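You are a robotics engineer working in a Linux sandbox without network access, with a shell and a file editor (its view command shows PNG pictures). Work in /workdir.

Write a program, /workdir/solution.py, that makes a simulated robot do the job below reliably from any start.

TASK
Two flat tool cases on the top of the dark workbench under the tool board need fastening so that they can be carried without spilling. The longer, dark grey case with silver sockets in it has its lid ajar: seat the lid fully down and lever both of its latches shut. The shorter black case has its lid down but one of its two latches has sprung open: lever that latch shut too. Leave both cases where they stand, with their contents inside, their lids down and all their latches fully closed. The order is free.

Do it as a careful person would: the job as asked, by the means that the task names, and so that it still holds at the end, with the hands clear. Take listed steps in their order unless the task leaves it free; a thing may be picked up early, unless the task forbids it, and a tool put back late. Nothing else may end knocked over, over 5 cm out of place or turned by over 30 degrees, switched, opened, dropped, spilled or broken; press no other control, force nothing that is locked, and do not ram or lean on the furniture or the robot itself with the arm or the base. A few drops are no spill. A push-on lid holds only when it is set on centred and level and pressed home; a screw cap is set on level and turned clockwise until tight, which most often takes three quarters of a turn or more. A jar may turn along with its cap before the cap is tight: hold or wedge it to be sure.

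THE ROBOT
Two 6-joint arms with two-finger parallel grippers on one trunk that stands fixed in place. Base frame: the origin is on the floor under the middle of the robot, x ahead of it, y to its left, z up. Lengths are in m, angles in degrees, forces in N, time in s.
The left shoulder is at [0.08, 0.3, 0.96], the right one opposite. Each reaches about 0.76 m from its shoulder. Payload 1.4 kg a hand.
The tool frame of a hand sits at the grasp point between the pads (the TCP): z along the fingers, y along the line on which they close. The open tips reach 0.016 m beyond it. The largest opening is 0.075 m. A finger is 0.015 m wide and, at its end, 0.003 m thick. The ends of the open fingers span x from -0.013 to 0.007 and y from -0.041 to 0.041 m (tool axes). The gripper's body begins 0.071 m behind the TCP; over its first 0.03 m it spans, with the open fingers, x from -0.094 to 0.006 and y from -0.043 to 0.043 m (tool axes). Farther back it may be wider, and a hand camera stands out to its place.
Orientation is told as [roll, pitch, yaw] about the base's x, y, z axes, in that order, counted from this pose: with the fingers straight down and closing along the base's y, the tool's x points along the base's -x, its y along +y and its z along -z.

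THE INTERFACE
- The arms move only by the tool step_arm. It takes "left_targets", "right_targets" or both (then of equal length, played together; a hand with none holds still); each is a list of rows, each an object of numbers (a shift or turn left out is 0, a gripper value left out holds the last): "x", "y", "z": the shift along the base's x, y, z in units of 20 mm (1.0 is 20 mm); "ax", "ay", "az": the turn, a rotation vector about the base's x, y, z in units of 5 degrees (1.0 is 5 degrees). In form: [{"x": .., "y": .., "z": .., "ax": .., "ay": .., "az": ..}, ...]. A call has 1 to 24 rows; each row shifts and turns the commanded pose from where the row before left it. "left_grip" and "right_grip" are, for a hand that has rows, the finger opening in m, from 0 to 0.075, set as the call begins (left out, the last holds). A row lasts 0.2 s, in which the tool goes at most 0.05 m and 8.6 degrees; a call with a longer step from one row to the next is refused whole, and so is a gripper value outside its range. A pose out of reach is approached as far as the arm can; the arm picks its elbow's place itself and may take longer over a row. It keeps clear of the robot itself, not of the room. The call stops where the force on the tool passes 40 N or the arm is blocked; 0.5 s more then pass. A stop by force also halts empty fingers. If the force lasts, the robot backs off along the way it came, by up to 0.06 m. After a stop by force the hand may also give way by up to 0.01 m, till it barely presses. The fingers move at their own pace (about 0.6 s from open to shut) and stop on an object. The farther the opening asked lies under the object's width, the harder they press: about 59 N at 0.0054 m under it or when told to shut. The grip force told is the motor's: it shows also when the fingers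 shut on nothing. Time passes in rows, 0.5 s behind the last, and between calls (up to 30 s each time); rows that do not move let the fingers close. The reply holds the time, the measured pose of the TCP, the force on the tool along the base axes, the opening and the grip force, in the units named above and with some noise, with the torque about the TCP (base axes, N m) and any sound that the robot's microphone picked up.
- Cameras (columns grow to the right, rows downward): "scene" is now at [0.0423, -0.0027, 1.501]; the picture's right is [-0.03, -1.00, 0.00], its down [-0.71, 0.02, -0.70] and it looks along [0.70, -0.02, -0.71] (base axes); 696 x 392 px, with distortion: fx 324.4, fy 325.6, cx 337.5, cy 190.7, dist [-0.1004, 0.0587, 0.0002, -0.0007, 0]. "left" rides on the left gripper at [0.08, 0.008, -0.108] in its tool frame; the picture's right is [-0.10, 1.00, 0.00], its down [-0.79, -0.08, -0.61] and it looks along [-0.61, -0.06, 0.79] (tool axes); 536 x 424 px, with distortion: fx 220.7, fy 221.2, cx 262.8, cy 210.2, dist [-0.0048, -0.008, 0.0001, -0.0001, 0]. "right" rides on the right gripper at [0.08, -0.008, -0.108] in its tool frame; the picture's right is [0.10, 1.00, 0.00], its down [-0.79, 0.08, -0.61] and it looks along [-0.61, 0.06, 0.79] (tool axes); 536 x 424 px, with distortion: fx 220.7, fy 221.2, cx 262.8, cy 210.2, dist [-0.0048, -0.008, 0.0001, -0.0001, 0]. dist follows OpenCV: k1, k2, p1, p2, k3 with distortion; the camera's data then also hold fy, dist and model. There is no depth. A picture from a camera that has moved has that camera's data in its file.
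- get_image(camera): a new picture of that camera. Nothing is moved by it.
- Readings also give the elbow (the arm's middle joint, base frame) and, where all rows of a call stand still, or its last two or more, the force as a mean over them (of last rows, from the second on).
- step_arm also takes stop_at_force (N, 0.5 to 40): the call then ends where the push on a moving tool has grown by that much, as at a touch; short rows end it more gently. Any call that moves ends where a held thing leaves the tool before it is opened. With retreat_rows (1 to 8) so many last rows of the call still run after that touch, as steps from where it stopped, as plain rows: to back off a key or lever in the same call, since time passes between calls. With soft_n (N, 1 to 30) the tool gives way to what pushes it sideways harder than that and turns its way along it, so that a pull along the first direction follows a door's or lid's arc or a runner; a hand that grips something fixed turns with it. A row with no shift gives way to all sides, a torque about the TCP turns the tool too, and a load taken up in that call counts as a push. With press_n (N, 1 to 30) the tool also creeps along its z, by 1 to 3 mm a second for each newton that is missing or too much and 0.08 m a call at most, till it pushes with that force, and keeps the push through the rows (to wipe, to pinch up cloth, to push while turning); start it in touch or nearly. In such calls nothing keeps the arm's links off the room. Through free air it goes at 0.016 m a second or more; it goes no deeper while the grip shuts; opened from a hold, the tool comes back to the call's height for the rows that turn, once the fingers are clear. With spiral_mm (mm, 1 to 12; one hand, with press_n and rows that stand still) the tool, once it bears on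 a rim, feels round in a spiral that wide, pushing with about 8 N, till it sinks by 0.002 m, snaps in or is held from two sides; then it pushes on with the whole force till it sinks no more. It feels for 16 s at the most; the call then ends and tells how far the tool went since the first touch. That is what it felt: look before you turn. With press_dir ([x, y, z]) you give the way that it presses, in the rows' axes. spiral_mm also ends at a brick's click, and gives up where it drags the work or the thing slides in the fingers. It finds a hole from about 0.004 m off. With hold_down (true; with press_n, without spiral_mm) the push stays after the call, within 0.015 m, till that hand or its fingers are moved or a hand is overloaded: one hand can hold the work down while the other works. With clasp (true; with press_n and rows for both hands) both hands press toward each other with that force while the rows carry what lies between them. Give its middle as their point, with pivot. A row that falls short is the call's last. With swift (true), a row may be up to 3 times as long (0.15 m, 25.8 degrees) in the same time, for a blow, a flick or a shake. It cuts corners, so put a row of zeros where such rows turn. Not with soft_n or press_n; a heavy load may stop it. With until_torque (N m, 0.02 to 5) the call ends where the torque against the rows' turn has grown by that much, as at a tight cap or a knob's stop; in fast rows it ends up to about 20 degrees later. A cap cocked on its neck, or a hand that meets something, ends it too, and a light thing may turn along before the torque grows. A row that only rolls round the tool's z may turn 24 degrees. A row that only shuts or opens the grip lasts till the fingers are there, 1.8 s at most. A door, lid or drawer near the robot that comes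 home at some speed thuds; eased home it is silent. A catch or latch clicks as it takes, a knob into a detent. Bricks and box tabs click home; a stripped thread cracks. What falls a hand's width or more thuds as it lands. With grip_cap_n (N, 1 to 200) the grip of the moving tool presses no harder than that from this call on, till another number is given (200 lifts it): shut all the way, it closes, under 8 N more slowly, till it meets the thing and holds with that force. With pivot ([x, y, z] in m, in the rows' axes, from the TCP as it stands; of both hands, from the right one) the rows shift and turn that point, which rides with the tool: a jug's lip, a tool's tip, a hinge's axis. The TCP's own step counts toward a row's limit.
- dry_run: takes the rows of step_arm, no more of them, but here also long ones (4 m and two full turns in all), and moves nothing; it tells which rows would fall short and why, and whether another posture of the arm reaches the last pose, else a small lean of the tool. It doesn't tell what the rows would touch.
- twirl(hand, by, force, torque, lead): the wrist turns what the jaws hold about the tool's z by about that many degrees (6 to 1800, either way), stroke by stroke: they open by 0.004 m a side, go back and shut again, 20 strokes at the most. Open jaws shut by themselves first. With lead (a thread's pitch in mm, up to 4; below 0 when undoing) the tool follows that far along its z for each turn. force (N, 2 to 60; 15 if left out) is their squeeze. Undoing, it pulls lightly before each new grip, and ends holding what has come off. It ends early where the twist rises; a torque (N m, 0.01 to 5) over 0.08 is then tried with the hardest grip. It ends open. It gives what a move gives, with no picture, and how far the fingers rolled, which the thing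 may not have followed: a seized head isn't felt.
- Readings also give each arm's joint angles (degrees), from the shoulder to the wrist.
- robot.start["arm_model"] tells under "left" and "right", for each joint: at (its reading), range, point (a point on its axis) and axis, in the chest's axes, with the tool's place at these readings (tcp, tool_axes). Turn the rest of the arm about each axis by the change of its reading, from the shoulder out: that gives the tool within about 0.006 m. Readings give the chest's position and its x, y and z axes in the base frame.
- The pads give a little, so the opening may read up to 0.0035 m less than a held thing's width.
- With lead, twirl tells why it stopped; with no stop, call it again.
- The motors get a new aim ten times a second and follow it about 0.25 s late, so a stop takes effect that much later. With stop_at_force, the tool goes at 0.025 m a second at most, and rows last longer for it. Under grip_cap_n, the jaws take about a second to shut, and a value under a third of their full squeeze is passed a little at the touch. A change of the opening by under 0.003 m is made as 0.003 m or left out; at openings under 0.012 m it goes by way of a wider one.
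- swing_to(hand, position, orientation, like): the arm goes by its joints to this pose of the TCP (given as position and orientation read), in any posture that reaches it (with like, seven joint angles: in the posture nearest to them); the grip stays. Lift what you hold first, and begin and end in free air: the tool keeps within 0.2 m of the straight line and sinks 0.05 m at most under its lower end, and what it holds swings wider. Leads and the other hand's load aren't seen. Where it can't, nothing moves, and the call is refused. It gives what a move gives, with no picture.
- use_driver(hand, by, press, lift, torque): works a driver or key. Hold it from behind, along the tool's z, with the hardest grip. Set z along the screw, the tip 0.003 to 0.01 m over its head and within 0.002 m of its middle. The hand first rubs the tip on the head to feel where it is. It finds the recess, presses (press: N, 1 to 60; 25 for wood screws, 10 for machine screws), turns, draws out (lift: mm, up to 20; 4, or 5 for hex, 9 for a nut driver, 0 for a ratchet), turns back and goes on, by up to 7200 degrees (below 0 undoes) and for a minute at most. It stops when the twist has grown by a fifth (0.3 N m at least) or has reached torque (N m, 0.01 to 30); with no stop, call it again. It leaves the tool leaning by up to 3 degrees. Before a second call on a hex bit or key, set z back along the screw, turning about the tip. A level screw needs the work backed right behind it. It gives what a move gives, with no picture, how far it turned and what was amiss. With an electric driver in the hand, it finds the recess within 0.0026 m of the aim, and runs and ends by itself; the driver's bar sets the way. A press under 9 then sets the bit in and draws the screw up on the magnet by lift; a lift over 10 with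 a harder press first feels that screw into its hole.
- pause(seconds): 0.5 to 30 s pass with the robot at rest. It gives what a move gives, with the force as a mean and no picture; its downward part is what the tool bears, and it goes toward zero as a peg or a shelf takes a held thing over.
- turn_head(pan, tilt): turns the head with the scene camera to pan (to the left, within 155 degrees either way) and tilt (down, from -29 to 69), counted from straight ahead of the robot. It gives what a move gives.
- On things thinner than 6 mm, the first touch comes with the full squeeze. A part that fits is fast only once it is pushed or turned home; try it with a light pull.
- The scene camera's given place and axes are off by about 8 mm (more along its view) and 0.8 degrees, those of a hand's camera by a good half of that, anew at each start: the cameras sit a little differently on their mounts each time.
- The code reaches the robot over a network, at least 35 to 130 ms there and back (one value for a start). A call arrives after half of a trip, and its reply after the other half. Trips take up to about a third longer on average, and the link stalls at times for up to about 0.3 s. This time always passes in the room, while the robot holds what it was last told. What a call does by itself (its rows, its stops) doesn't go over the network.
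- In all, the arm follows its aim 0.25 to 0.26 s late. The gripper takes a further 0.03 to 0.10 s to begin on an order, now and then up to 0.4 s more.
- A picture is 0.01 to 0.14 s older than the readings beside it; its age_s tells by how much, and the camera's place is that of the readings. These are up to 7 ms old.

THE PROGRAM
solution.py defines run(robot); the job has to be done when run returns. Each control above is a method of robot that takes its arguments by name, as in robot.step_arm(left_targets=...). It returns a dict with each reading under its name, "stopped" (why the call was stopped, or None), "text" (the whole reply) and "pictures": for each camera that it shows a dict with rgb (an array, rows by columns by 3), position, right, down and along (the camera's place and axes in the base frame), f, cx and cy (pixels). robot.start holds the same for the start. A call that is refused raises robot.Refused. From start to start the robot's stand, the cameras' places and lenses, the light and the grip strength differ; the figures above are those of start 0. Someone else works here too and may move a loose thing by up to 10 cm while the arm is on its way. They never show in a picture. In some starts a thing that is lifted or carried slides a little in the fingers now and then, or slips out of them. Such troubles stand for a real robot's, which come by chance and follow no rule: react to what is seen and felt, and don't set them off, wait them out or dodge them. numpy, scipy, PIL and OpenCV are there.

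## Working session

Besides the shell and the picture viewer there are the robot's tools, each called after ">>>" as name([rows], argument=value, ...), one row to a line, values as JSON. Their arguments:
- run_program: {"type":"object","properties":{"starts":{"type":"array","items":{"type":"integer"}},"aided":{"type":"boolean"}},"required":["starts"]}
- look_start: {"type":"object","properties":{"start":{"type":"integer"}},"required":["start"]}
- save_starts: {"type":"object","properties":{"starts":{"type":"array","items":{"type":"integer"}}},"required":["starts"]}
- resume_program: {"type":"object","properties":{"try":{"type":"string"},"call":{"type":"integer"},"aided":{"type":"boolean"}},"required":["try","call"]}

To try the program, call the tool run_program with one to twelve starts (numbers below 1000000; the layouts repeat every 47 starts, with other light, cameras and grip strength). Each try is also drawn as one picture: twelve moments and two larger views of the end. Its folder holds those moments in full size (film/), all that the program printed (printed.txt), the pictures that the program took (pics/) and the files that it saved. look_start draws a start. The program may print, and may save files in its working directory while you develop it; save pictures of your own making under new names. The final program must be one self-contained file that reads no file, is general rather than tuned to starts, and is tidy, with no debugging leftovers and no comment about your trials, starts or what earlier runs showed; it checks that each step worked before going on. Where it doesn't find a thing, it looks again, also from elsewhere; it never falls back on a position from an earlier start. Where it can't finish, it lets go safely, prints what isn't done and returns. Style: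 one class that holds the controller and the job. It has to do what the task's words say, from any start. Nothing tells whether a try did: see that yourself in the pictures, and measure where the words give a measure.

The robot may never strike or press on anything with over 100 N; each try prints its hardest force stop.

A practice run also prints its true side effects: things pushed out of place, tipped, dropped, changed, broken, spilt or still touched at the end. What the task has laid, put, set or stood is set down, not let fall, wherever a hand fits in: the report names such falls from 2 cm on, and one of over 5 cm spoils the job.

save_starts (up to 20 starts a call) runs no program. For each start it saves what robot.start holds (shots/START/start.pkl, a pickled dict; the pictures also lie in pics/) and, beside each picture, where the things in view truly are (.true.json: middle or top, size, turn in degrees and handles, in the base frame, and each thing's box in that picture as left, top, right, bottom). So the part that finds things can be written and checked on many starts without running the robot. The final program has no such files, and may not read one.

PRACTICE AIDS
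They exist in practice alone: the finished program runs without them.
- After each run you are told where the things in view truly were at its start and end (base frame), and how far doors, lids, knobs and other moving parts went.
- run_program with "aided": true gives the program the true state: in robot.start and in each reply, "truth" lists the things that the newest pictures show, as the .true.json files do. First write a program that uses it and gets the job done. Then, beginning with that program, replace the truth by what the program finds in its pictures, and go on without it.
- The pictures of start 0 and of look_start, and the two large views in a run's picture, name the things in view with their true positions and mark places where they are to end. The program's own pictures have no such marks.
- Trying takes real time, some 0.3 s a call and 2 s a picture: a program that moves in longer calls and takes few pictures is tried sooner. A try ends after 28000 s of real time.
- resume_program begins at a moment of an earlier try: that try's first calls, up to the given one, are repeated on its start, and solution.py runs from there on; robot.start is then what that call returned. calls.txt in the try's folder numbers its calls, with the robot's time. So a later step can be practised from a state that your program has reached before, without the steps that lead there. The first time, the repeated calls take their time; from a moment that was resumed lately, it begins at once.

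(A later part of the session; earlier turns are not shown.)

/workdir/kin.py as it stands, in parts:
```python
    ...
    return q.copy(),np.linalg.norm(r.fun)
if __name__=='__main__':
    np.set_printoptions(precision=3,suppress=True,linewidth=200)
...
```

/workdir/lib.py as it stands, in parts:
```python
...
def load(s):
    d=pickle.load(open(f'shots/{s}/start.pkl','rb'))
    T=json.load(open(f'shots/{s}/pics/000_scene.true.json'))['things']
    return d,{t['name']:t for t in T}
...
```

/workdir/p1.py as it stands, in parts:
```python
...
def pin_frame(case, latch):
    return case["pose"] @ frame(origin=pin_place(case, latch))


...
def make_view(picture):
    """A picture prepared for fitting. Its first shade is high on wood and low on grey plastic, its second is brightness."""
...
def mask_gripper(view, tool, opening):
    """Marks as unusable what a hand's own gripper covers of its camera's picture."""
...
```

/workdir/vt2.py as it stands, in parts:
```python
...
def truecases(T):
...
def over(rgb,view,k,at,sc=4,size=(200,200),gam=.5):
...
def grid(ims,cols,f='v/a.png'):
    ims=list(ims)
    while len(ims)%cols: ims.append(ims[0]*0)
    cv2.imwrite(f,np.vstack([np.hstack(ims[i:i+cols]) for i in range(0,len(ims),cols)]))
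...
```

>>> run_program(starts=[0], aided=true)

```text
start 0: the program ran to its end; ended at 178 s after 120 calls; force stops 0; side effects: none; picture: runs/028_start0/film.png
truly, at the start (base frame, m): bit case left latch middle [0.564, -0.13, 1.087], turned to 80.0 degrees (shut 0.0, open 80.0); socket set case lid middle [0.646, 0.05, 1.136], turned to 29.7 degrees (shut 0.0, open 105.0); socket set case left latch middle [0.57, 0.146, 1.087], turned to 80.0 degrees (shut 0.0, open 80.0); socket set case right latch middle [0.57, -0.046, 1.087], turned to 80.0 degrees (shut 0.0, open 80.0); bit case right latch middle [0.576, -0.27, 1.105], turned to 0.0 degrees (shut 0.0, open 80.0); bit case middle [0.622, -0.2, 1.091], turned -90.0 degrees; quarter-inch socket middle [0.614, 0.155, 1.092], turned -90.0 degrees; bit case lid middle [0.623, -0.2, 1.116], turned to -0.0 degrees (shut 0.0, open 105.0); quarter-inch socket middle [0.614, 0.125, 1.092], turned -90.0 degrees; quarter-inch socket middle [0.614, 0.095, 1.092], turned -90.0 degrees; quarter-inch socket middle [0.614, 0.065, 1.092], turned -90.0 degrees; glove tub middle [0.7, 0.207, 0.665], turned -90.0 degrees; socket set case middle [0.632, 0.05, 1.089], turned -90.0 degrees; quarter-inch socket middle [0.614, 0.035, 1.092], turned -90.0 degrees; patch kit case right latch middle [0.718, 0.415, 1.1], turned to 0.0 degrees (shut 0.0, open 80.0); pannier bag middle [0.78, 0.387, 0.764], turned -90.0 degrees
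truly, at the end (base frame, m): bit case left latch middle [0.576, -0.124, 1.099], turned to 35.9 degrees (shut 0.0, open 80.0); socket set case lid middle [0.653, 0.051, 1.115], turned to -0.0 degrees (shut 0.0, open 105.0); socket set case left latch middle [0.598, 0.146, 1.106], turned to 0.0 degrees (shut 0.0, open 80.0); socket set case right latch middle [0.593, -0.047, 1.098], turned to 42.2 degrees (shut 0.0, open 80.0); bit case right latch middle [0.575, -0.265, 1.105], turned to 0.0 degrees (shut 0.0, open 80.0); bit case middle [0.625, -0.198, 1.091], turned -94.0 degrees; bit case lid middle [0.626, -0.198, 1.116], turned to -0.0 degrees (shut 0.0, open 105.0); patch kit case right latch middle [0.718, 0.415, 1.1], turned to 0.0 degrees (shut 0.0, open 80.0); patch kit case left latch middle [0.708, 0.489, 1.1], turned to 0.0 degrees (shut 0.0, open 80.0); socket set case middle [0.65, 0.051, 1.089], turned -89.0 degrees; saddle bag middle [0.68, 0.579, 1.095], turned -80.0 degrees; patch kit case middle [0.752, 0.457, 1.087], turned -82.0 degrees; patch kit case lid middle [0.754, 0.458, 1.107], turned to -0.0 degrees (shut 0.0, open 105.0); bench mat middle [0.76, -0.443, 1.076], turned -89.0 degrees
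truly, parts that move: bit case left latch turns from 0 (shut) to 80 (open) degrees: 80 at the start, 19.4 to 80 on the way, 35.9 at the end; socket set case lid turns from 0 (shut) to 105 (open) degrees: 29.7 at the start, -0 to 29.7 on the way, -0 at the end; socket set case left latch turns from 0 (shut) to 80 (open) degrees: 80 at the start, -0 to 80 on the way, 0 at the end; socket set case right latch turns from 0 (shut) to 80 (open) degrees: 80 at the start, 8.2 to 80 on the way, 42.2 at the end; bit case right latch turns from 0 (shut) to 80 (open) degrees: 0 at the start, 0 to 0 on the way, 0 at the end; bit case lid turns from 0 (shut) to 105 (open) degrees: -0 at the start, -0 to -0 on the way, -0 at the end; patch kit case right latch turns from 0 (shut) to 80 (open) degrees: 0 at the start, 0 to 0 on the way, 0 at the end; patch kit case left latch turns from 0 (shut) to 80 (open) degrees: 0 at the start, 0 to 0 on the way, 0 at the end
socket case: the latch did not come up
socket case [ 0.2 -0.5 29.1]
bit case: the right hand does not see it clearly
bit case [ 0.3 42.5  1.4]
```

```bash
cd /workdir; cut -c1-230 runs/028_start0/log.txt
```

```text
  1 park         l [381.  299.7 883. ] e [ 1.  0. -3.] [0. 1. 0.] F [4.5, 0.5, -0.8] T0.05 w74.9  S[29.7 80.0 80.0]0 0 t0 B[-0.0 80.0 0.0]0 0 t2
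  2 park         l [ 381.2  331.  1051.6] e [1. 1. 2.] [-0.  1. -0.] F [3.3, -0.4, 3.3] T0.09 w74.9  S[29.7 80.0 80.0]0 0 t0 B[-0.0 80.0 0.0]0 0 t2
  3 park         r [ 379.  -299.1  882.7] e [-1.  1. -2.] [-0.  1. -0.] F [7.3, 0.7, 0.5] T0.06 w74.9  S[29.7 80.0 80.0]0 0 t0 B[-0.0 80.0 0.0]0 0 t2
  4 park         r [ 380.2 -330.  1050.6] e [0. 0. 1.] [-0.  1. -0.] F [2.1, 1.6, 1.0] T0.01 w74.9  S[29.7 80.0 80.0]0 0 t0 B[-0.0 80.0 0.0]0 0 t2
  5 SCENE socket case match 0.55 0.36 [ 587.7   65.6 1071.7] 0.4
  6 SCENE bit case match 0.58 0.54 [ 570.7 -179.9 1082.7] -1.5
  7 SCENE socket case match 0.58 0.56 [ 587.6   65.7 1071.9] 0.3
  8 face*        l [ 461.3   65.9 1135.9] e [-1.  2. -1.] [ 0.  1. -0.] F [-4.4, 4.2, -3.3] T0.06 w74.9  S[29.7 80.0 80.0]0 0 t0 B[-0.0 80.0 0.0]0 0 t2
  9 LOOK face match 0.72 moved [ -1.8 -21.   20.1  -3.5  -2.5  -0.4] angles [29.6 80.7 80.1]  S[29.7 80.0 80.0]0 0 t0 B[-0.0 80.0 0.0]0 0 t2
 10 press_lid    l [ 500.4   99.8 1202.9] e [ 2. -1. -7.] [-0.  1. -0.] F [1.0, -1.8, 0.0] T0.02 w0.0  S[29.7 80.0 80.0]0 0 t0 B[-0.0 80.0 0.0]0 0 t2
 11 press_lid*   l [ 603.1  103.4 1226.4] e [-3.  1.  4.] [-1. -0.  0.] F [-10.1, 3.6, -5.2] T-0.10 w0.0  S[29.7 80.0 80.0]0 0 t0 B[-0.0 80.0 0.0]0 0 t2
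 12 press_lid*   l [ 607.3  101.4 1216.5] e [-3.  1.  3.] [-0. -0.  0.] F [-1.1, -1.0, -0.9] T0.06 w0.0  S[29.7 80.0 80.0]0 0 t0 B[-0.0 80.0 0.0]0 0 t2
 13 press_lid    l [ 611.5   99.7 1185. ] e [-2.  1.  9.] [-0. -1.  0.] F [0.1, -0.2, 1.9] T0.06 w0.0  S[29.7 80.0 80.0]0 0 t0 B[-0.0 80.0 0.0]0 0 t2
 14 press_lid    l [ 605.5   99.1 1158.2] e [1. 2. 6.] [-0. -1.  0.] F [2.2, -1.1, 1.3] T-0.05 w0.0  S[8.1 80.0 80.0]5 2 t0 B[-0.0 80.0 0.0]0 0 t2
 15 press_lid    l [ 601.6   99.1 1145.7] e [ 2.  3. 19.] [-1. -3.  0.] F [2.7, -0.1, 3.8] T0.13 w0.0 heard: thud  S[-0.0 80.0 80.0]5 2 t0 B[-0.0 80.0 0.0]0 0 t2
 16 press_lid    l [ 599.6   99.9 1144.8] e [-2.  7. 63.] [-4. -9.  0.] F [-2.6, 1.5, 6.5] T0.19 w0.0  S[-0.0 80.0 80.0]6 2 t0 B[-0.0 80.0 0.0]0 0 t2
 17 press_lid    l [ 600.4  100.3 1167.2] e [ 3.  2. -9.] [1. 1. 0.] F [-0.2, -0.2, -3.6] T-0.10 w0.0  S[-0.0 80.0 80.0]7 3 t0 B[-0.0 80.0 0.0]0 0 t2
 18 park         l [ 503.2   99.9 1165. ] e [ 3. -0. -2.] [ 0.  0. -0.] F [1.1, 1.5, -1.1] T-0.01 w0.0  S[-0.0 80.0 80.0]7 3 t0 B[-0.0 80.0 0.0]0 0 t2
 19 park         l [ 383.3  331.3 1053.3] e [3. 1. 3.] [ 0. -1. -0.] F [-0.8, 0.4, -1.3] T-0.08 w74.9  S[-0.0 80.0 80.0]7 3 t0 B[-0.0 80.0 0.0]0 0 t2
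 20 SCENE socket case match 0.58 0.53 [ 587.4   65.9 1075.7] -1.2
 21 face*        l [ 460.9  167.2 1136. ] e [-0.  4. -1.] [-0.  1.  0.] F [0.2, 2.4, -0.6] T0.14 w74.9  S[-0.0 80.0 80.0]7 3 t0 B[-0.0 80.0 0.0]0 0 t2
 22 LOOK face match 0.73 moved [  2.4 -18.7  22.8  -2.4  -2.8  -0.1] angles [ 0.2 80.4 80. ]  S[-0.0 80.0 80.0]7 3 t0 B[-0.0 80.0 0.0]0 0 t2
 23 shut_latch   l [-108.5    3.    -4.4] e [1. 3. 5.] [-1. -0.  0.] F [0.0, 0.2, 2.6] T0.06 w48.0  S[-0.0 80.0 80.0]7 3 t0 B[-0.0 80.0 0.0]0 0 t2
 24 shut_latch*  l [-57.4  -1.2 -11.9] e [-1.  2.  3.] [-0. -1.  0.] F [-5.8, 3.0, -0.5] T-0.05 w48.0  S[-0.0 80.0 80.0]7 3 t0 B[-0.0 80.0 0.0]0 0 t2
 25 LOOK shut_latch match 0.70 moved [-4.8  4.9 -6.8 -0.1  0.9 -0.7] angles [ 0.2 80.4 80. ] tips [-53.3  -6.9  -6.2] [-59.1  -7.5  41.4]  S[-0.0 80.0 80.0]7 3 t0 B[-0.0 80.0 0.0]0 0 t2
 26 raise_latch* l [-39.5  -1.1 -18.8] e [-1.  1.  3.] [-0. -0.  0.] F [-3.3, 1.0, -2.3] T-0.11 w48.0  S[-0.0 80.0 80.0]7 3 t0 B[-0.0 80.0 0.0]0 0 t2
 27 raise_latch* l [-21.7  -0.1 -17. ] e [-1.  1.  4.] [-0. -0.  0.] F [-0.6, -1.4, 1.6] T0.08 w48.0  S[-0.0 80.0 80.0]7 3 t0 B[-0.0 80.0 0.0]0 0 t2
 28 raise_latch* l [-19.6   0.9 -11.3] e [ 1.  1. -9.] [1. 1. 0.] F [0.0, -0.9, -2.7] T-0.09 w48.0  S[-0.0 80.0 80.0]7 3 t0 B[-0.0 80.0 0.0]0 0 t2
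 29 raise_latch* l [-19.8   0.1  -3.1] e [  2.   1. -11.] [ 1.  1. -0.] F [0.5, -0.5, -3.4] T-0.04 w48.0  S[-0.0 79.3 80.0]7 3 t0 B[-0.0 80.0 0.0]0 0 t2
 30 push_latch*  l [-16.7  -0.1   8.9] e [  3.   0. -16.] [1. 2. 0.] F [-0.5, -0.9, -3.0] T-0.04 w48.0  S[-0.0 46.9 80.0]8 3 t0 B[-0.0 80.0 0.0]0 0 t2
 31 push_latch*  l [-16.6  -0.1  11.6] e [  4.  -0. -17.] [1. 3. 0.] F [-1.2, 0.3, -1.8] T0.07 w48.0  S[-0.0 41.0 80.0]8 3 t0 B[-0.0 80.0 0.0]0 0 t2
 32 push_latch*  l [-9.2  0.1 26.3] e [-1.  1. -3.] [0. 1. 0.] F [-3.7, 1.2, -0.5] T0.07 w48.0  S[-0.0 11.0 80.0]8 3 t0 B[-0.0 80.0 0.0]0 0 t2
 33 push_latch*  l [-6.4  0.7 27.1] e [-2.  2. -2.] [0. 1. 0.] F [-4.2, 1.6, -0.7] T0.03 w48.0  S[-0.0 8.3 80.0]10 3 t0 B[-0.0 80.0 0.0]0 0 t2
 34 push_latch*  l [-4.8  0.  27.3] e [-2.  2. -2.] [0. 0. 0.] F [-4.3, 2.4, -0.2] T0.02 w48.0  S[-0.0 8.2 80.0]12 4 t0 B[-0.0 80.0 0.0]0 0 t2
 35 push_latch*  l [-11.6  -0.9   0.9] e [1. 2. 7.] [-0. -0.  0.] F [-1.4, 0.3, 2.5] T0.05 w48.0  S[-0.0 8.3 80.0]13 4 t0 B[-0.0 80.0 0.0]0 0 t2
 36 push_latch*  l [-14.7   0.6  -6.5] e [2. 3. 7.] [-0. -0.  0.] F [0.0, -1.1, 3.1] T0.10 w48.0  S[-0.0 8.3 80.0]13 4 t0 B[-0.0 80.0 0.0]0 0 t2
 37 LOOK push_latch match 0.69 moved [ 1.1  0.3 -0.8  0.1 -0.4  0.1] angles [ 0.2  9.  80. ] tips [-15.5   0.2  -5.7] [-20.4   0.5  42.1]  S[-0.0 8.3 80.0]13 4 t0 B[-0.0 80.0 0.0]0 0 t2
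 38 land*        l [-13.6   0.1 -10.3] e [-3.  3.  3.] [-0. -0.  0.] F [-4.5, 2.4, 0.9] T0.04 w48.0  S[-0.0 8.3 80.0]13 4 t0 B[-0.0 80.0 0.0]0 0 t2
 39 land*        l [-8.9 -1.  -8.1] e [-2.  2.  3.] [-0. -0.  0.] F [-4.5, 1.5, -0.4] T-0.04 w48.0  S[-0.0 8.3 80.0]13 4 t0 B[-0.0 80.0 0.0]0 0 t2
 40 land         l [-8.  -1.5 -8.9] e [-1.  1.  9.] [-0. -1.  0.] F [-0.8, 0.6, 3.1] T0.10 w48.0  S[-0.0 8.3 80.0]13 4 t0 B[-0.0 80.0 0.0]0 0 t2
 41 straddle*    l [-0.8 -0.3 -6.9] e [-4.  1. 11.] [-0. -2. -0.] F [-6.0, 2.2, 1.1] T-0.02 w48.0  S[-0.0 8.3 80.0]13 4 t0 B[-0.0 80.0 0.0]0 0 t2
 42 straddle*    l [ 1.3 -0.5 -6.2] e [-4.  1. 12.] [-0. -2.  0.] F [-5.8, 1.4, 1.0] T0.02 w48.0  S[-0.0 8.3 80.0]13 4 t0 B[-0.0 80.0 0.0]0 0 t2
 43 straddle*    l [ 1.9 -0.3 -6.1] e [-5.  1. 12.] [-0. -2.  0.] F [-6.2, 1.3, 1.7] T0.08 w48.0  S[-0.0 8.3 80.0]13 4 t0 B[-0.0 80.0 0.0]0 0 t2
 44 LOOK straddle match 0.67 moved [ 0.2  1.3 -1.3  0.1 -0.  -0. ] angles [ 0.2  9.  80. ] tips [ 1.7 -1.6 -5.1] [-4.6 -1.5 42.5]  S[-0.0 8.3 80.0]13 4 t0 B[-0.0 80.0 0.0]0 0 t2
 45 lever        l [ 3.7 -1.6 -4.2] e [-3.  1.  5.] [-0. -1.  0.] F [-3.4, -0.2, -0.4] T-0.03 w48.0  S[-0.0 8.3 80.0]13 4 t0 B[-0.0 80.0 0.0]0 0 t2
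 46 lever        l [ 3.7 -1.8 -2.5] e [-1.  0. -0.] [-0. -0. -0.] F [-2.6, -0.9, 0.3] T-0.24 w32.6  S[-0.0 7.3 80.0]13 5 t0 B[-0.0 80.0 0.0]0 0 t2
 47 lever        l [ 3.8 -2.7 -6.4] e [-1. -2. 68.] [ -6. -12.  -1.] F [-2.7, 0.1, 5.0] T-0.35 w32.6  S[-0.0 7.0 80.0]13 5 t0 B[-0.0 80.0 0.0]0 0 t2
 48 lever        l [ 3.2 -2.6 -6.1] e [ 1. -2. 68.] [ -6. -12.  -1.] F [0.9, -1.2, 4.1] T-0.51 w32.6  S[-0.0 6.7 80.0]13 5 t0 B[-0.0 80.0 0.0]0 0 t2
 49 lever        l [ 2.5 -2.8 -6. ] e [ 3. -3. 68.] [ -6. -12.  -1.] F [0.1, -1.0, 3.7] T-0.63 w32.3  S[-0.0 6.4 80.0]13 5 t0 B[-0.0 80.0 0.0]0 0 t2
 50 lever        l [ 1.3 -2.6 -6. ] e [ 4. -4. 68.] [ -6. -12.  -1.] F [1.7, -1.6, 3.8] T-0.71 w32.3  S[-0.0 6.4 80.0]13 5 t0 B[-0.0 80.0 0.0]0 0 t2
 51 lever        l [ 1.8 -2.6 -5.2] e [ 5. -5. 69.] [ -6. -13.  -1.] F [1.8, -1.9, 3.0] T-0.82 w32.3  S[-0.0 5.5 80.0]13 5 t0 B[-0.0 80.0 0.0]0 0 t2
 52 lever        l [ 1.7 -2.8 -4.1] e [ 6. -6. 70.] [ -6. -13.  -1.] F [1.2, -2.1, 3.1] T-0.81 w32.3  S[-0.0 5.4 80.0]14 5 t1 B[-0.0 80.0 0.0]0 0 t2
 53 lever        l [ 2.  -2.9 -2.3] e [ 8. -6. 71.] [ -6. -13.  -0.] F [0.9, -1.5, 3.1] T-0.81 w32.3  S[-0.0 5.4 80.0]14 6 t3 B[-0.0 80.0 0.0]0 0 t2
 54 lever        l [ 1.  -3.  -5.5] e [ 9. -7. 68.] [ -6. -12.  -0.] F [0.1, -1.1, 3.9] T-0.52 w32.0  S[-0.0 0.7 80.0]13 5 t0 B[-0.0 80.0 0.0]0 0 t2
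 55 lever        l [ 1.5 -3.  -4.6] e [10. -8. 68.] [ -7. -13.  -0.] F [-0.3, -0.9, 3.2] T-0.77 w32.0 heard: click  S[-0.0 -0.0 80.0]13 5 t1 B[-0.0 80.0 0.0]0 0 t2
 56 let_go       l [ 1.7 -3.1 -0.5] e [-0.  0.  4.] [-0. -1.  0.] F [0.4, -1.0, 0.7] T-0.16 w32.0  S[-0.0 -0.0 80.0]13 5 t1 B[-0.0 80.0 0.0]0 0 t2
 57 let_go       l [ 0.8 -3.2 -6.1] e [-0.  0.  4.] [-0. -1.  0.] F [0.6, 0.0, 0.5] T-0.01 w42.9  S[-0.0 0.0 80.0]13 5 t0 B[-0.0 80.0 0.0]0 0 t2
 58 let_go       l [-35.1  -0.9  -9.8] e [ 4.  1. -2.] [ 0.  0. -0.] F [4.4, -2.3, 0.6] T0.03 w42.9  S[-0.0 0.0 80.0]13 5 t0 B[-0.0 80.0 0.0]0 0 t2
 59 LOOK shut_latch match 0.68 moved [ 2.9 -4.7  3.8 -0.4  0.4  0.4] angles [ 0.2  1.1 80. ] tips [-37.6   4.1 -12.9] [-30.    3.6  29.3]  S[-0.0 0.0 80.0]13 5 t0 B[-0.0 80.0 0.0]0 0 t2
 60 park         l [ 445.6  152.9 1114.2] e [4. 0. 3.] [-0. -0. -0.] F [3.8, -1.5, 0.4] T-0.07 w42.9  S[-0.0 0.0 80.0]13 5 t0 B[-0.0 80.0 0.0]0 0 t2
 61 park         l [ 380.   329.9 1049.1] e [ 0. -0. -1.] [ 0.  0. -0.] F [-1.3, -2.7, -3.7] T-0.04 w74.9  S[-0.0 0.0 80.0]13 5 t0 B[-0.0 80.0 0.0]0 0 t2
 62 SCENE socket case match 0.56 0.51 [ 590.9   65.5 1075.9] -2.3
 63 face*        r [ 462.2  -28.8 1143.7] e [-1. -3.  1.] [-0.  0.  0.] F [-3.9, -5.3, -2.6] T0.05 w74.9  S[-0.0 0.0 80.0]13 5 t0 B[-0.0 80.0 0.0]0 0 t2
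 64 LOOK face match 0.68 moved [  4.6 -13.   10.4   2.1  -1.2  -1.3] angles [ 0.1  1.  80.1]  S[-0.0 0.0 80.0]13 5 t0 B[-0.0 80.0 0.0]0 0 t2
 65 shut_latch   r [-109.5   -2.5   -4.2] e [ 0. -3.  6.] [ 1. -0. -1.] F [0.0, 0.0, 3.8] T0.03 w48.0  S[-0.0 0.0 80.0]13 5 t0 B[-0.0 80.0 0.0]0 0 t2
 66 shut_latch*  r [-58.2   0.5 -13.4] e [-3. -2.  2.] [ 0. -0. -0.] F [-1.1, 0.6, -1.7] T-0.07 w48.0  S[-0.0 0.0 80.0]13 5 t0 B[-0.0 80.0 0.0]0 0 t2
 67 LOOK shut_latch match 0.65 moved [-3.1 -6.  -0.9  0.1  0.4  0.9] angles [ 0.1  1.  80.1] tips [-57.    7.6 -13.2] [-62.5   8.2  34.5]  S[-0.0 0.0 80.0]13 5 t0 B[-0.0 80.0 0.0]0 0 t2
 68 raise_latch* r [-39.   -1.  -16.4] e [-2. -3.  4.] [ 0. -1. -1.] F [-3.3, -2.4, 1.9] T-0.02 w48.0  S[-0.0 0.0 80.0]13 5 t0 B[-0.0 80.0 0.0]0 0 t2
 69 raise_latch* r [-21.9   1.1 -18.6] e [-3. -2.  3.] [ 0. -1. -0.] F [-5.7, -4.1, 0.0] T-0.05 w48.0  S[-0.0 0.0 80.0]13 5 t0 B[-0.0 80.0 0.0]0 0 t2
 70 raise_latch* r [-18.8   2.4 -12.4] e [  0.   1. -11.] [-1.  1. -0.] F [-0.7, -0.2, -3.0] T-0.05 w48.0  S[-0.0 0.0 80.0]13 5 t0 B[-0.0 80.0 0.0]0 0 t2
 71 raise_latch* r [-19.9   1.   -2.2] e [  1.   2. -12.] [-1.  1.  0.] F [3.4, 5.0, -3.4] T-0.01 w48.0  S[-0.0 0.0 79.7]13 5 t0 B[-0.0 80.0 0.0]0 0 t2
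 72 push_latch*  r [-17.5   0.6   8.5] e [  1.   3. -17.] [-2.  2. -0.] F [-1.5, 0.7, -3.8] T0.01 w48.0  S[-0.0 0.0 50.6]14 6 t0 B[-0.0 80.0 0.0]0 0 t2
 73 push_latch*  r [-17.7  -0.1  11.5] e [  0.   3. -19.] [-2.  2. -0.] F [-0.5, 1.3, -2.9] T0.07 w48.0  S[-0.0 0.0 44.6]14 6 t0 B[-0.0 80.0 0.0]0 0 t2
 74 push_latch*  r [-8.5 -2.7 28.3] e [-4. -0. -2.] [-0.  0. -0.] F [-3.8, -2.6, -1.2] T0.00 w48.0  S[-0.0 0.0 10.9]14 7 t0 B[-0.0 80.0 0.0]0 0 t2
 75 push_latch*  r [-3.7 -1.  32.2] e [-3. -2.  2.] [ 0. -0. -0.] F [-2.8, -1.2, -2.4] T-0.06 w48.0  S[-0.0 0.0 8.2]14 10 t0 B[-0.0 80.0 0.0]0 0 t2
 76 push_latch*  r [-14.7  -0.4  27.4] e [-4. -5. 35.] [ 4. -5. -0.] F [0.0, 1.6, 4.8] T0.05 w47.7  S[-0.0 0.0 19.7]14 10 t0 B[-0.0 80.0 0.0]0 0 t2
 77 push_latch*  r [-14.1   1.6 -30.3] e [ 0. -1.  7.] [ 0. -1. -0.] F [-0.2, -0.1, 0.7] T-0.12 w48.0  S[-0.0 0.0 42.2]16 21 t0 B[-0.0 80.0 0.0]0 0 t2
 78 LOOK push_latch match 0.57 moved [ 6.   1.7  0.2 -0.2 -0.7  1.3] angles [ 0.1  1.  33.3] tips [-22.5   0.4 -30.2] [-24.3   2.5  17.7]  S[-0.0 0.0 42.2]16 21 t0 B[-0.0 80.0 0.0]0 0 t2
 79 let_go       r [-22.4   0.1 -30.3] e [ 0. -0. -0.] [ 0.  0. -0.] F [-1.3, -1.0, 0.1] T-0.02 w48.0  S[-0.0 0.0 42.2]16 21 t0 B[-0.0 80.0 0.0]0 0 t2
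 80 let_go       r [-58.9   1.9 -36.1] e [ 4.  1. -7.] [-0.  1.  0.] F [3.2, 3.0, -1.3] T0.04 w48.0  S[-0.0 0.0 42.2]16 21 t0 B[-0.0 80.0 0.0]0 0 t2
 81 park         r [ 425.7  -44.1 1078.9] e [ 3.  1. -2.] [-0.  0.  0.] F [2.7, 4.4, -0.6] T0.07 w48.0  S[-0.0 0.0 42.2]16 21 t0 B[-0.0 80.0 0.0]0 0 t2
 82 park         r [ 380.2 -331.6 1050.1] e [ 0. -2.  0.] [-1. -0.  0.] F [-2.4, 1.2, -3.4] T-0.08 w74.9  S[-0.0 0.0 42.2]16 21 t0 B[-0.0 80.0 0.0]0 0 t2
 83 SCENE socket case match 0.53 0.50 [ 599.8   64.5 1076.4] 1.8
 84 face*        l [ 475.    63.2 1141.1] e [0. 3. 1.] [-0.  0. -0.] F [-1.2, 3.0, -0.8] T0.10 w74.9  S[-0.0 0.0 42.2]16 21 t0 B[-0.0 80.0 0.0]0 0 t2
 85 LOOK face match 0.71 moved [  2.5 -21.4  15.5  -2.9  -2.6   0.2] angles [ 0.2 -0.5 29.1]  S[-0.0 0.0 42.2]16 21 t0 B[-0.0 80.0 0.0]0 0 t2
 86 park         l [ 384.3   61.5 1143.2] e [ 4. -2.  2.] [ 0. -0. -0.] F [3.9, -4.5, 2.4] T-0.03 w74.9  S[-0.0 0.0 42.2]16 21 t0 B[-0.0 80.0 0.0]0 0 t2
 87 park         l [ 381.2  330.2 1050.3] e [1. 0. 0.] [-0. -0.  0.] F [0.5, -2.3, -0.1] T-0.06 w74.9  S[-0.0 0.0 42.2]16 21 t0 B[-0.0 80.0 0.0]0 0 t2
 88 SCENE bit case match 0.56 0.57 [ 571.2 -180.3 1082.2] -1.2
 89 face*        r [ 444.  -179.  1141.6] e [-2. -3. -5.] [-0.  1.  0.] F [-4.0, -3.5, -4.2] T0.01 w74.9  S[-0.0 0.0 42.2]16 21 t0 B[-0.0 80.0 0.0]0 0 t2
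 90 LOOK face match 0.64 moved [ 10.  -17.8   2.4   1.1  -1.8   0.5] angles [ 0.4 71.1  2.9]  S[-0.0 0.0 42.2]16 21 t0 B[-0.0 80.0 0.0]0 0 t2
 91 park         r [ 382.4 -178.8 1144. ] e [2. 0. 2.] [-0. -0.  0.] F [4.0, 1.2, 3.0] T-0.10 w74.9  S[-0.0 0.0 42.2]16 21 t0 B[-0.0 80.0 0.0]0 0 t2
 92 park         r [ 378.9 -330.4 1047.7] e [-1. -0. -2.] [ 0. -0. -0.] F [-2.7, 1.7, -5.1] T-0.09 w74.9  S[-0.0 0.0 42.2]16 21 t0 B[-0.0 80.0 0.0]0 0 t2
 93 SCENE bit case match 0.56 0.56 [ 573.4 -181.  1081.1] -1.2
 94 face*        r [ 449.1 -109.6 1147.3] e [-2. -2. -1.] [0. 1. 0.] F [1.4, 0.9, 1.5] T0.11 w74.9  S[-0.0 0.0 42.2]16 21 t0 B[-0.0 80.0 0.0]0 0 t2
 95 LOOK face match 0.67 moved [  8.6 -18.2   0.8   1.5  -2.7   1.1] angles [ 0.5 18.9 -0.1]  S[-0.0 0.0 42.2]16 21 t0 B[-0.0 80.0 0.0]0 0 t2
 96 shut_latch   r [-109.7    0.8   -5.9] e [-0.  1.  4.] [-1. -0.  0.] F [-1.3, 1.2, 3.4] T0.13 w48.0  S[-0.0 0.0 42.2]16 21 t0 B[-0.0 80.0 0.0]0 0 t2
 97 shut_latch*  r [-58.   -1.1 -14.3] e [-3. -0. -0.] [-0. -0. -0.] F [-4.0, -1.3, -0.9] T-0.09 w48.0  S[-0.0 0.0 42.2]16 21 t0 B[-0.0 80.0 0.0]0 0 t2
 98 LOOK shut_latch match 0.62 moved [-1.7 -1.1  2.2 -0.2 -2.3 -1.7] angles [ 0.5 18.9 -0.1] tips [-58.3  -1.7 -13.8] [-61.1  -2.1  34.1]  S[-0.0 0.0 42.2]16 21 t0 B[-0.0 80.0 0.0]0 0 t2
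 99 raise_latch* r [-40.2   1.4 -20.2] e [-2.  1. -2.] [-0.  0.  0.] F [-4.7, -1.5, 1.5] T0.10 w48.0  S[-0.0 0.0 42.2]16 21 t0 B[-0.0 80.0 0.0]0 0 t2
100 raise_latch* r [-20.5  -1.6 -13.6] e [-3. -1.  2.] [ 0. -0.  0.] F [-1.9, -1.9, 1.8] T0.01 w48.0  S[-0.0 0.0 42.2]16 21 t0 B[-0.0 80.0 0.0]0 0 t2
101 raise_latch* r [-19.4   0.9  -7.4] e [ 0.  1. -7.] [-0.  1.  0.] F [1.1, -0.3, -3.8] T-0.07 w48.0  S[-0.0 0.0 42.2]16 21 t0 B[-0.0 80.0 0.0]0 0 t2
102 raise_latch* r [-20.5   0.3  -3.5] e [  1.   1. -10.] [-1.  1.  0.] F [1.6, 0.3, -4.8] T-0.16 w48.0  S[-0.0 0.0 42.2]16 21 t0 B[-0.0 79.5 0.0]-1 0 t2
103 push_latch*  r [-16.4  -0.6   4.4] e [  3.   1. -19.] [-2.  3. -0.] F [-0.7, 0.3, -0.3] T0.20 w48.0  S[-0.0 0.0 42.2]16 21 t0 B[-0.0 76.5 0.0]2 1 t2
104 push_latch*  r [-16.5  -0.3   9.2] e [  4.   1. -22.] [-2.  4. -0.] F [-0.5, 0.9, -3.9] T0.04 w48.0  S[-0.0 0.0 42.2]16 21 t0 B[-0.0 58.4 0.0]3 1 t1
105 push_latch*  r [-17.    0.5  15.7] e [  3.   1. -19.] [-2.  3. -0.] F [1.3, 0.5, -2.7] T0.12 w48.0  S[-0.0 0.0 42.2]16 21 t0 B[-0.0 35.8 0.0]5 0 t3
106 push_latch*  r [-7.7 -0.4 32.8] e [-2.  0. -2.] [-1.  1. -0.] F [-6.3, -0.5, -1.7] T0.07 w48.0  S[-0.0 0.0 42.2]16 21 t0 B[-0.0 19.4 0.0]7 -1 t3
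107 push_latch*  r [-4.5  0.  33. ] e [-2. -0. -2.] [-1.  1. -0.] F [-4.8, -1.9, 0.4] T0.12 w48.0  S[-0.0 0.0 42.2]16 21 t0 B[-0.0 19.4 0.0]7 -1 t3
108 push_latch*  r [-2.4  0.5 33.8] e [-2. -1. -1.] [-0.  1. -0.] F [-0.1, 0.1, -1.0] T0.05 w48.0  S[-0.0 0.0 42.2]16 21 t0 B[-0.0 19.4 0.0]7 -1 t3
109 push_latch*  r [-14.9   0.7  27.9] e [-5. -2. 33.] [ 3. -5.  0.] F [-0.5, -1.2, 4.6] T0.06 w47.7  S[-0.0 0.0 42.2]16 21 t0 B[-0.0 32.0 0.0]7 -1 t3
110 push_latch*  r [-15.5   0.5  26. ] e [-9. -3. 58.] [ 5. -9.  1.] F [-3.1, -2.2, 6.3] T0.06 w47.7  S[-0.0 0.0 42.2]16 21 t0 B[-0.0 33.7 0.0]7 -1 t3
111 LOOK push_latch FAILED
112 let_go       r [-15.8   0.7  29.1] e [-1.  0.  3.] [ 0. -1.  0.] F [2.8, 1.4, -1.3] T-0.09 w48.0  S[-0.0 0.0 42.2]16 21 t0 B[-0.0 34.8 0.0]8 -1 t3
113 let_go       r [-51.2   2.1  24.6] e [ 3.  1. -4.] [-0.  1.  0.] F [6.4, 2.2, -1.4] T0.09 w48.0  S[-0.0 0.0 42.2]16 21 t0 B[-0.0 35.9 0.0]8 -1 t3
114 park         r [ 412.8 -123.  1136. ] e [ 4.  2. -2.] [-0.  0.  0.] F [5.2, 2.0, -1.0] T-0.03 w48.0  S[-0.0 0.0 42.2]16 21 t0 B[-0.0 35.9 0.0]8 -1 t3
115 park         r [ 380.  -327.8 1048.3] e [ 0.  2. -2.] [0. 0. 0.] F [1.3, -0.6, -0.6] T-0.01 w74.9  S[-0.0 0.0 42.2]16 21 t0 B[-0.0 35.9 0.0]8 -1 t3
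116 SCENE bit case match 0.59 0.55 [ 577.6 -177.9 1079.7] -4.2
117 face*        r [ 451.6 -171.4 1143.7] e [-1. -0. -3.] [-0.  1. -0.] F [-3.6, -4.3, -3.9] T0.06 w74.9  S[-0.0 0.0 42.2]16 21 t0 B[-0.0 35.9 0.0]8 -1 t3
118 LOOK face match 0.63 moved [  6.2 -15.9   4.4   1.6  -1.2   0.6] angles [ 0.3 42.5  1.4]  S[-0.0 0.0 42.2]16 21 t0 B[-0.0 35.9 0.0]8 -1 t3
119 park         r [ 382.3 -170.9 1146.7] e [2. 1. 3.] [-0. -0.  0.] F [2.9, 1.3, 2.0] T-0.09 w74.9  S[-0.0 0.0 42.2]16 21 t0 B[-0.0 35.9 0.0]8 -1 t3
120 park         r [ 379.7 -328.6 1048.4] e [-0.  1. -2.] [-0.  0. -0.] F [-3.2, 0.4, -4.7] T-0.11 w74.9  S[-0.0 0.0 42.2]16 21 t0 B[-0.0 35.9 0.0]8 -1 t3
```

```bash
cd /workdir; cat > lk.py <<'E'
from vt2 import *
import sys
def loadlook(f):
    d=pickle.load(open(f,'rb'));v=make_view(d['picture']);v['camera']=d['camera'];mask_gripper(v,d['tool'],d['opening'])
    for k in('prior','out'):
        if d[k]: d[k]['edges']=case_edges
    d['view']=v;d['true']=truecases(d['known'])[0 if d['prior']['length']>200 else 1]
    return d
def show(f,sc=3,size=(300,180),k=None,d=None):
    d=d or loadlook(f);k=k or d['out'] or d['prior'];v=d['view']
    pins=[pin_frame(k,l)[:3,3] for l in(1,2)];at=min(pins,key=lambda p:np.linalg.norm(p-d['tool'][:3,3]))
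    if 'face' in f: at=(at+k['pose'][:3,3])/2
    a=over(d['picture']['rgb'],v,k,at,sc,size);b=over(d['picture']['rgb'],v,dict(k,edges=lambda *a:dict(point=[])),at,sc,size)
    cv2.putText(a,f.split('/')[-1],(30,40),0,.6,(0,255,255),2)
    return a,b
if __name__=='__main__':
    r=glob.glob('runs/%03d_*'%int(sys.argv[1]))[0];ims=[]
    for n in sys.argv[2:]:
        f=glob.glob(r+'/look_%03d_*'%int(n))[0];ims+=show(f)
    grid(ims,2)
E
python lk.py 28 90 95 98
```

```text
(no output)
```

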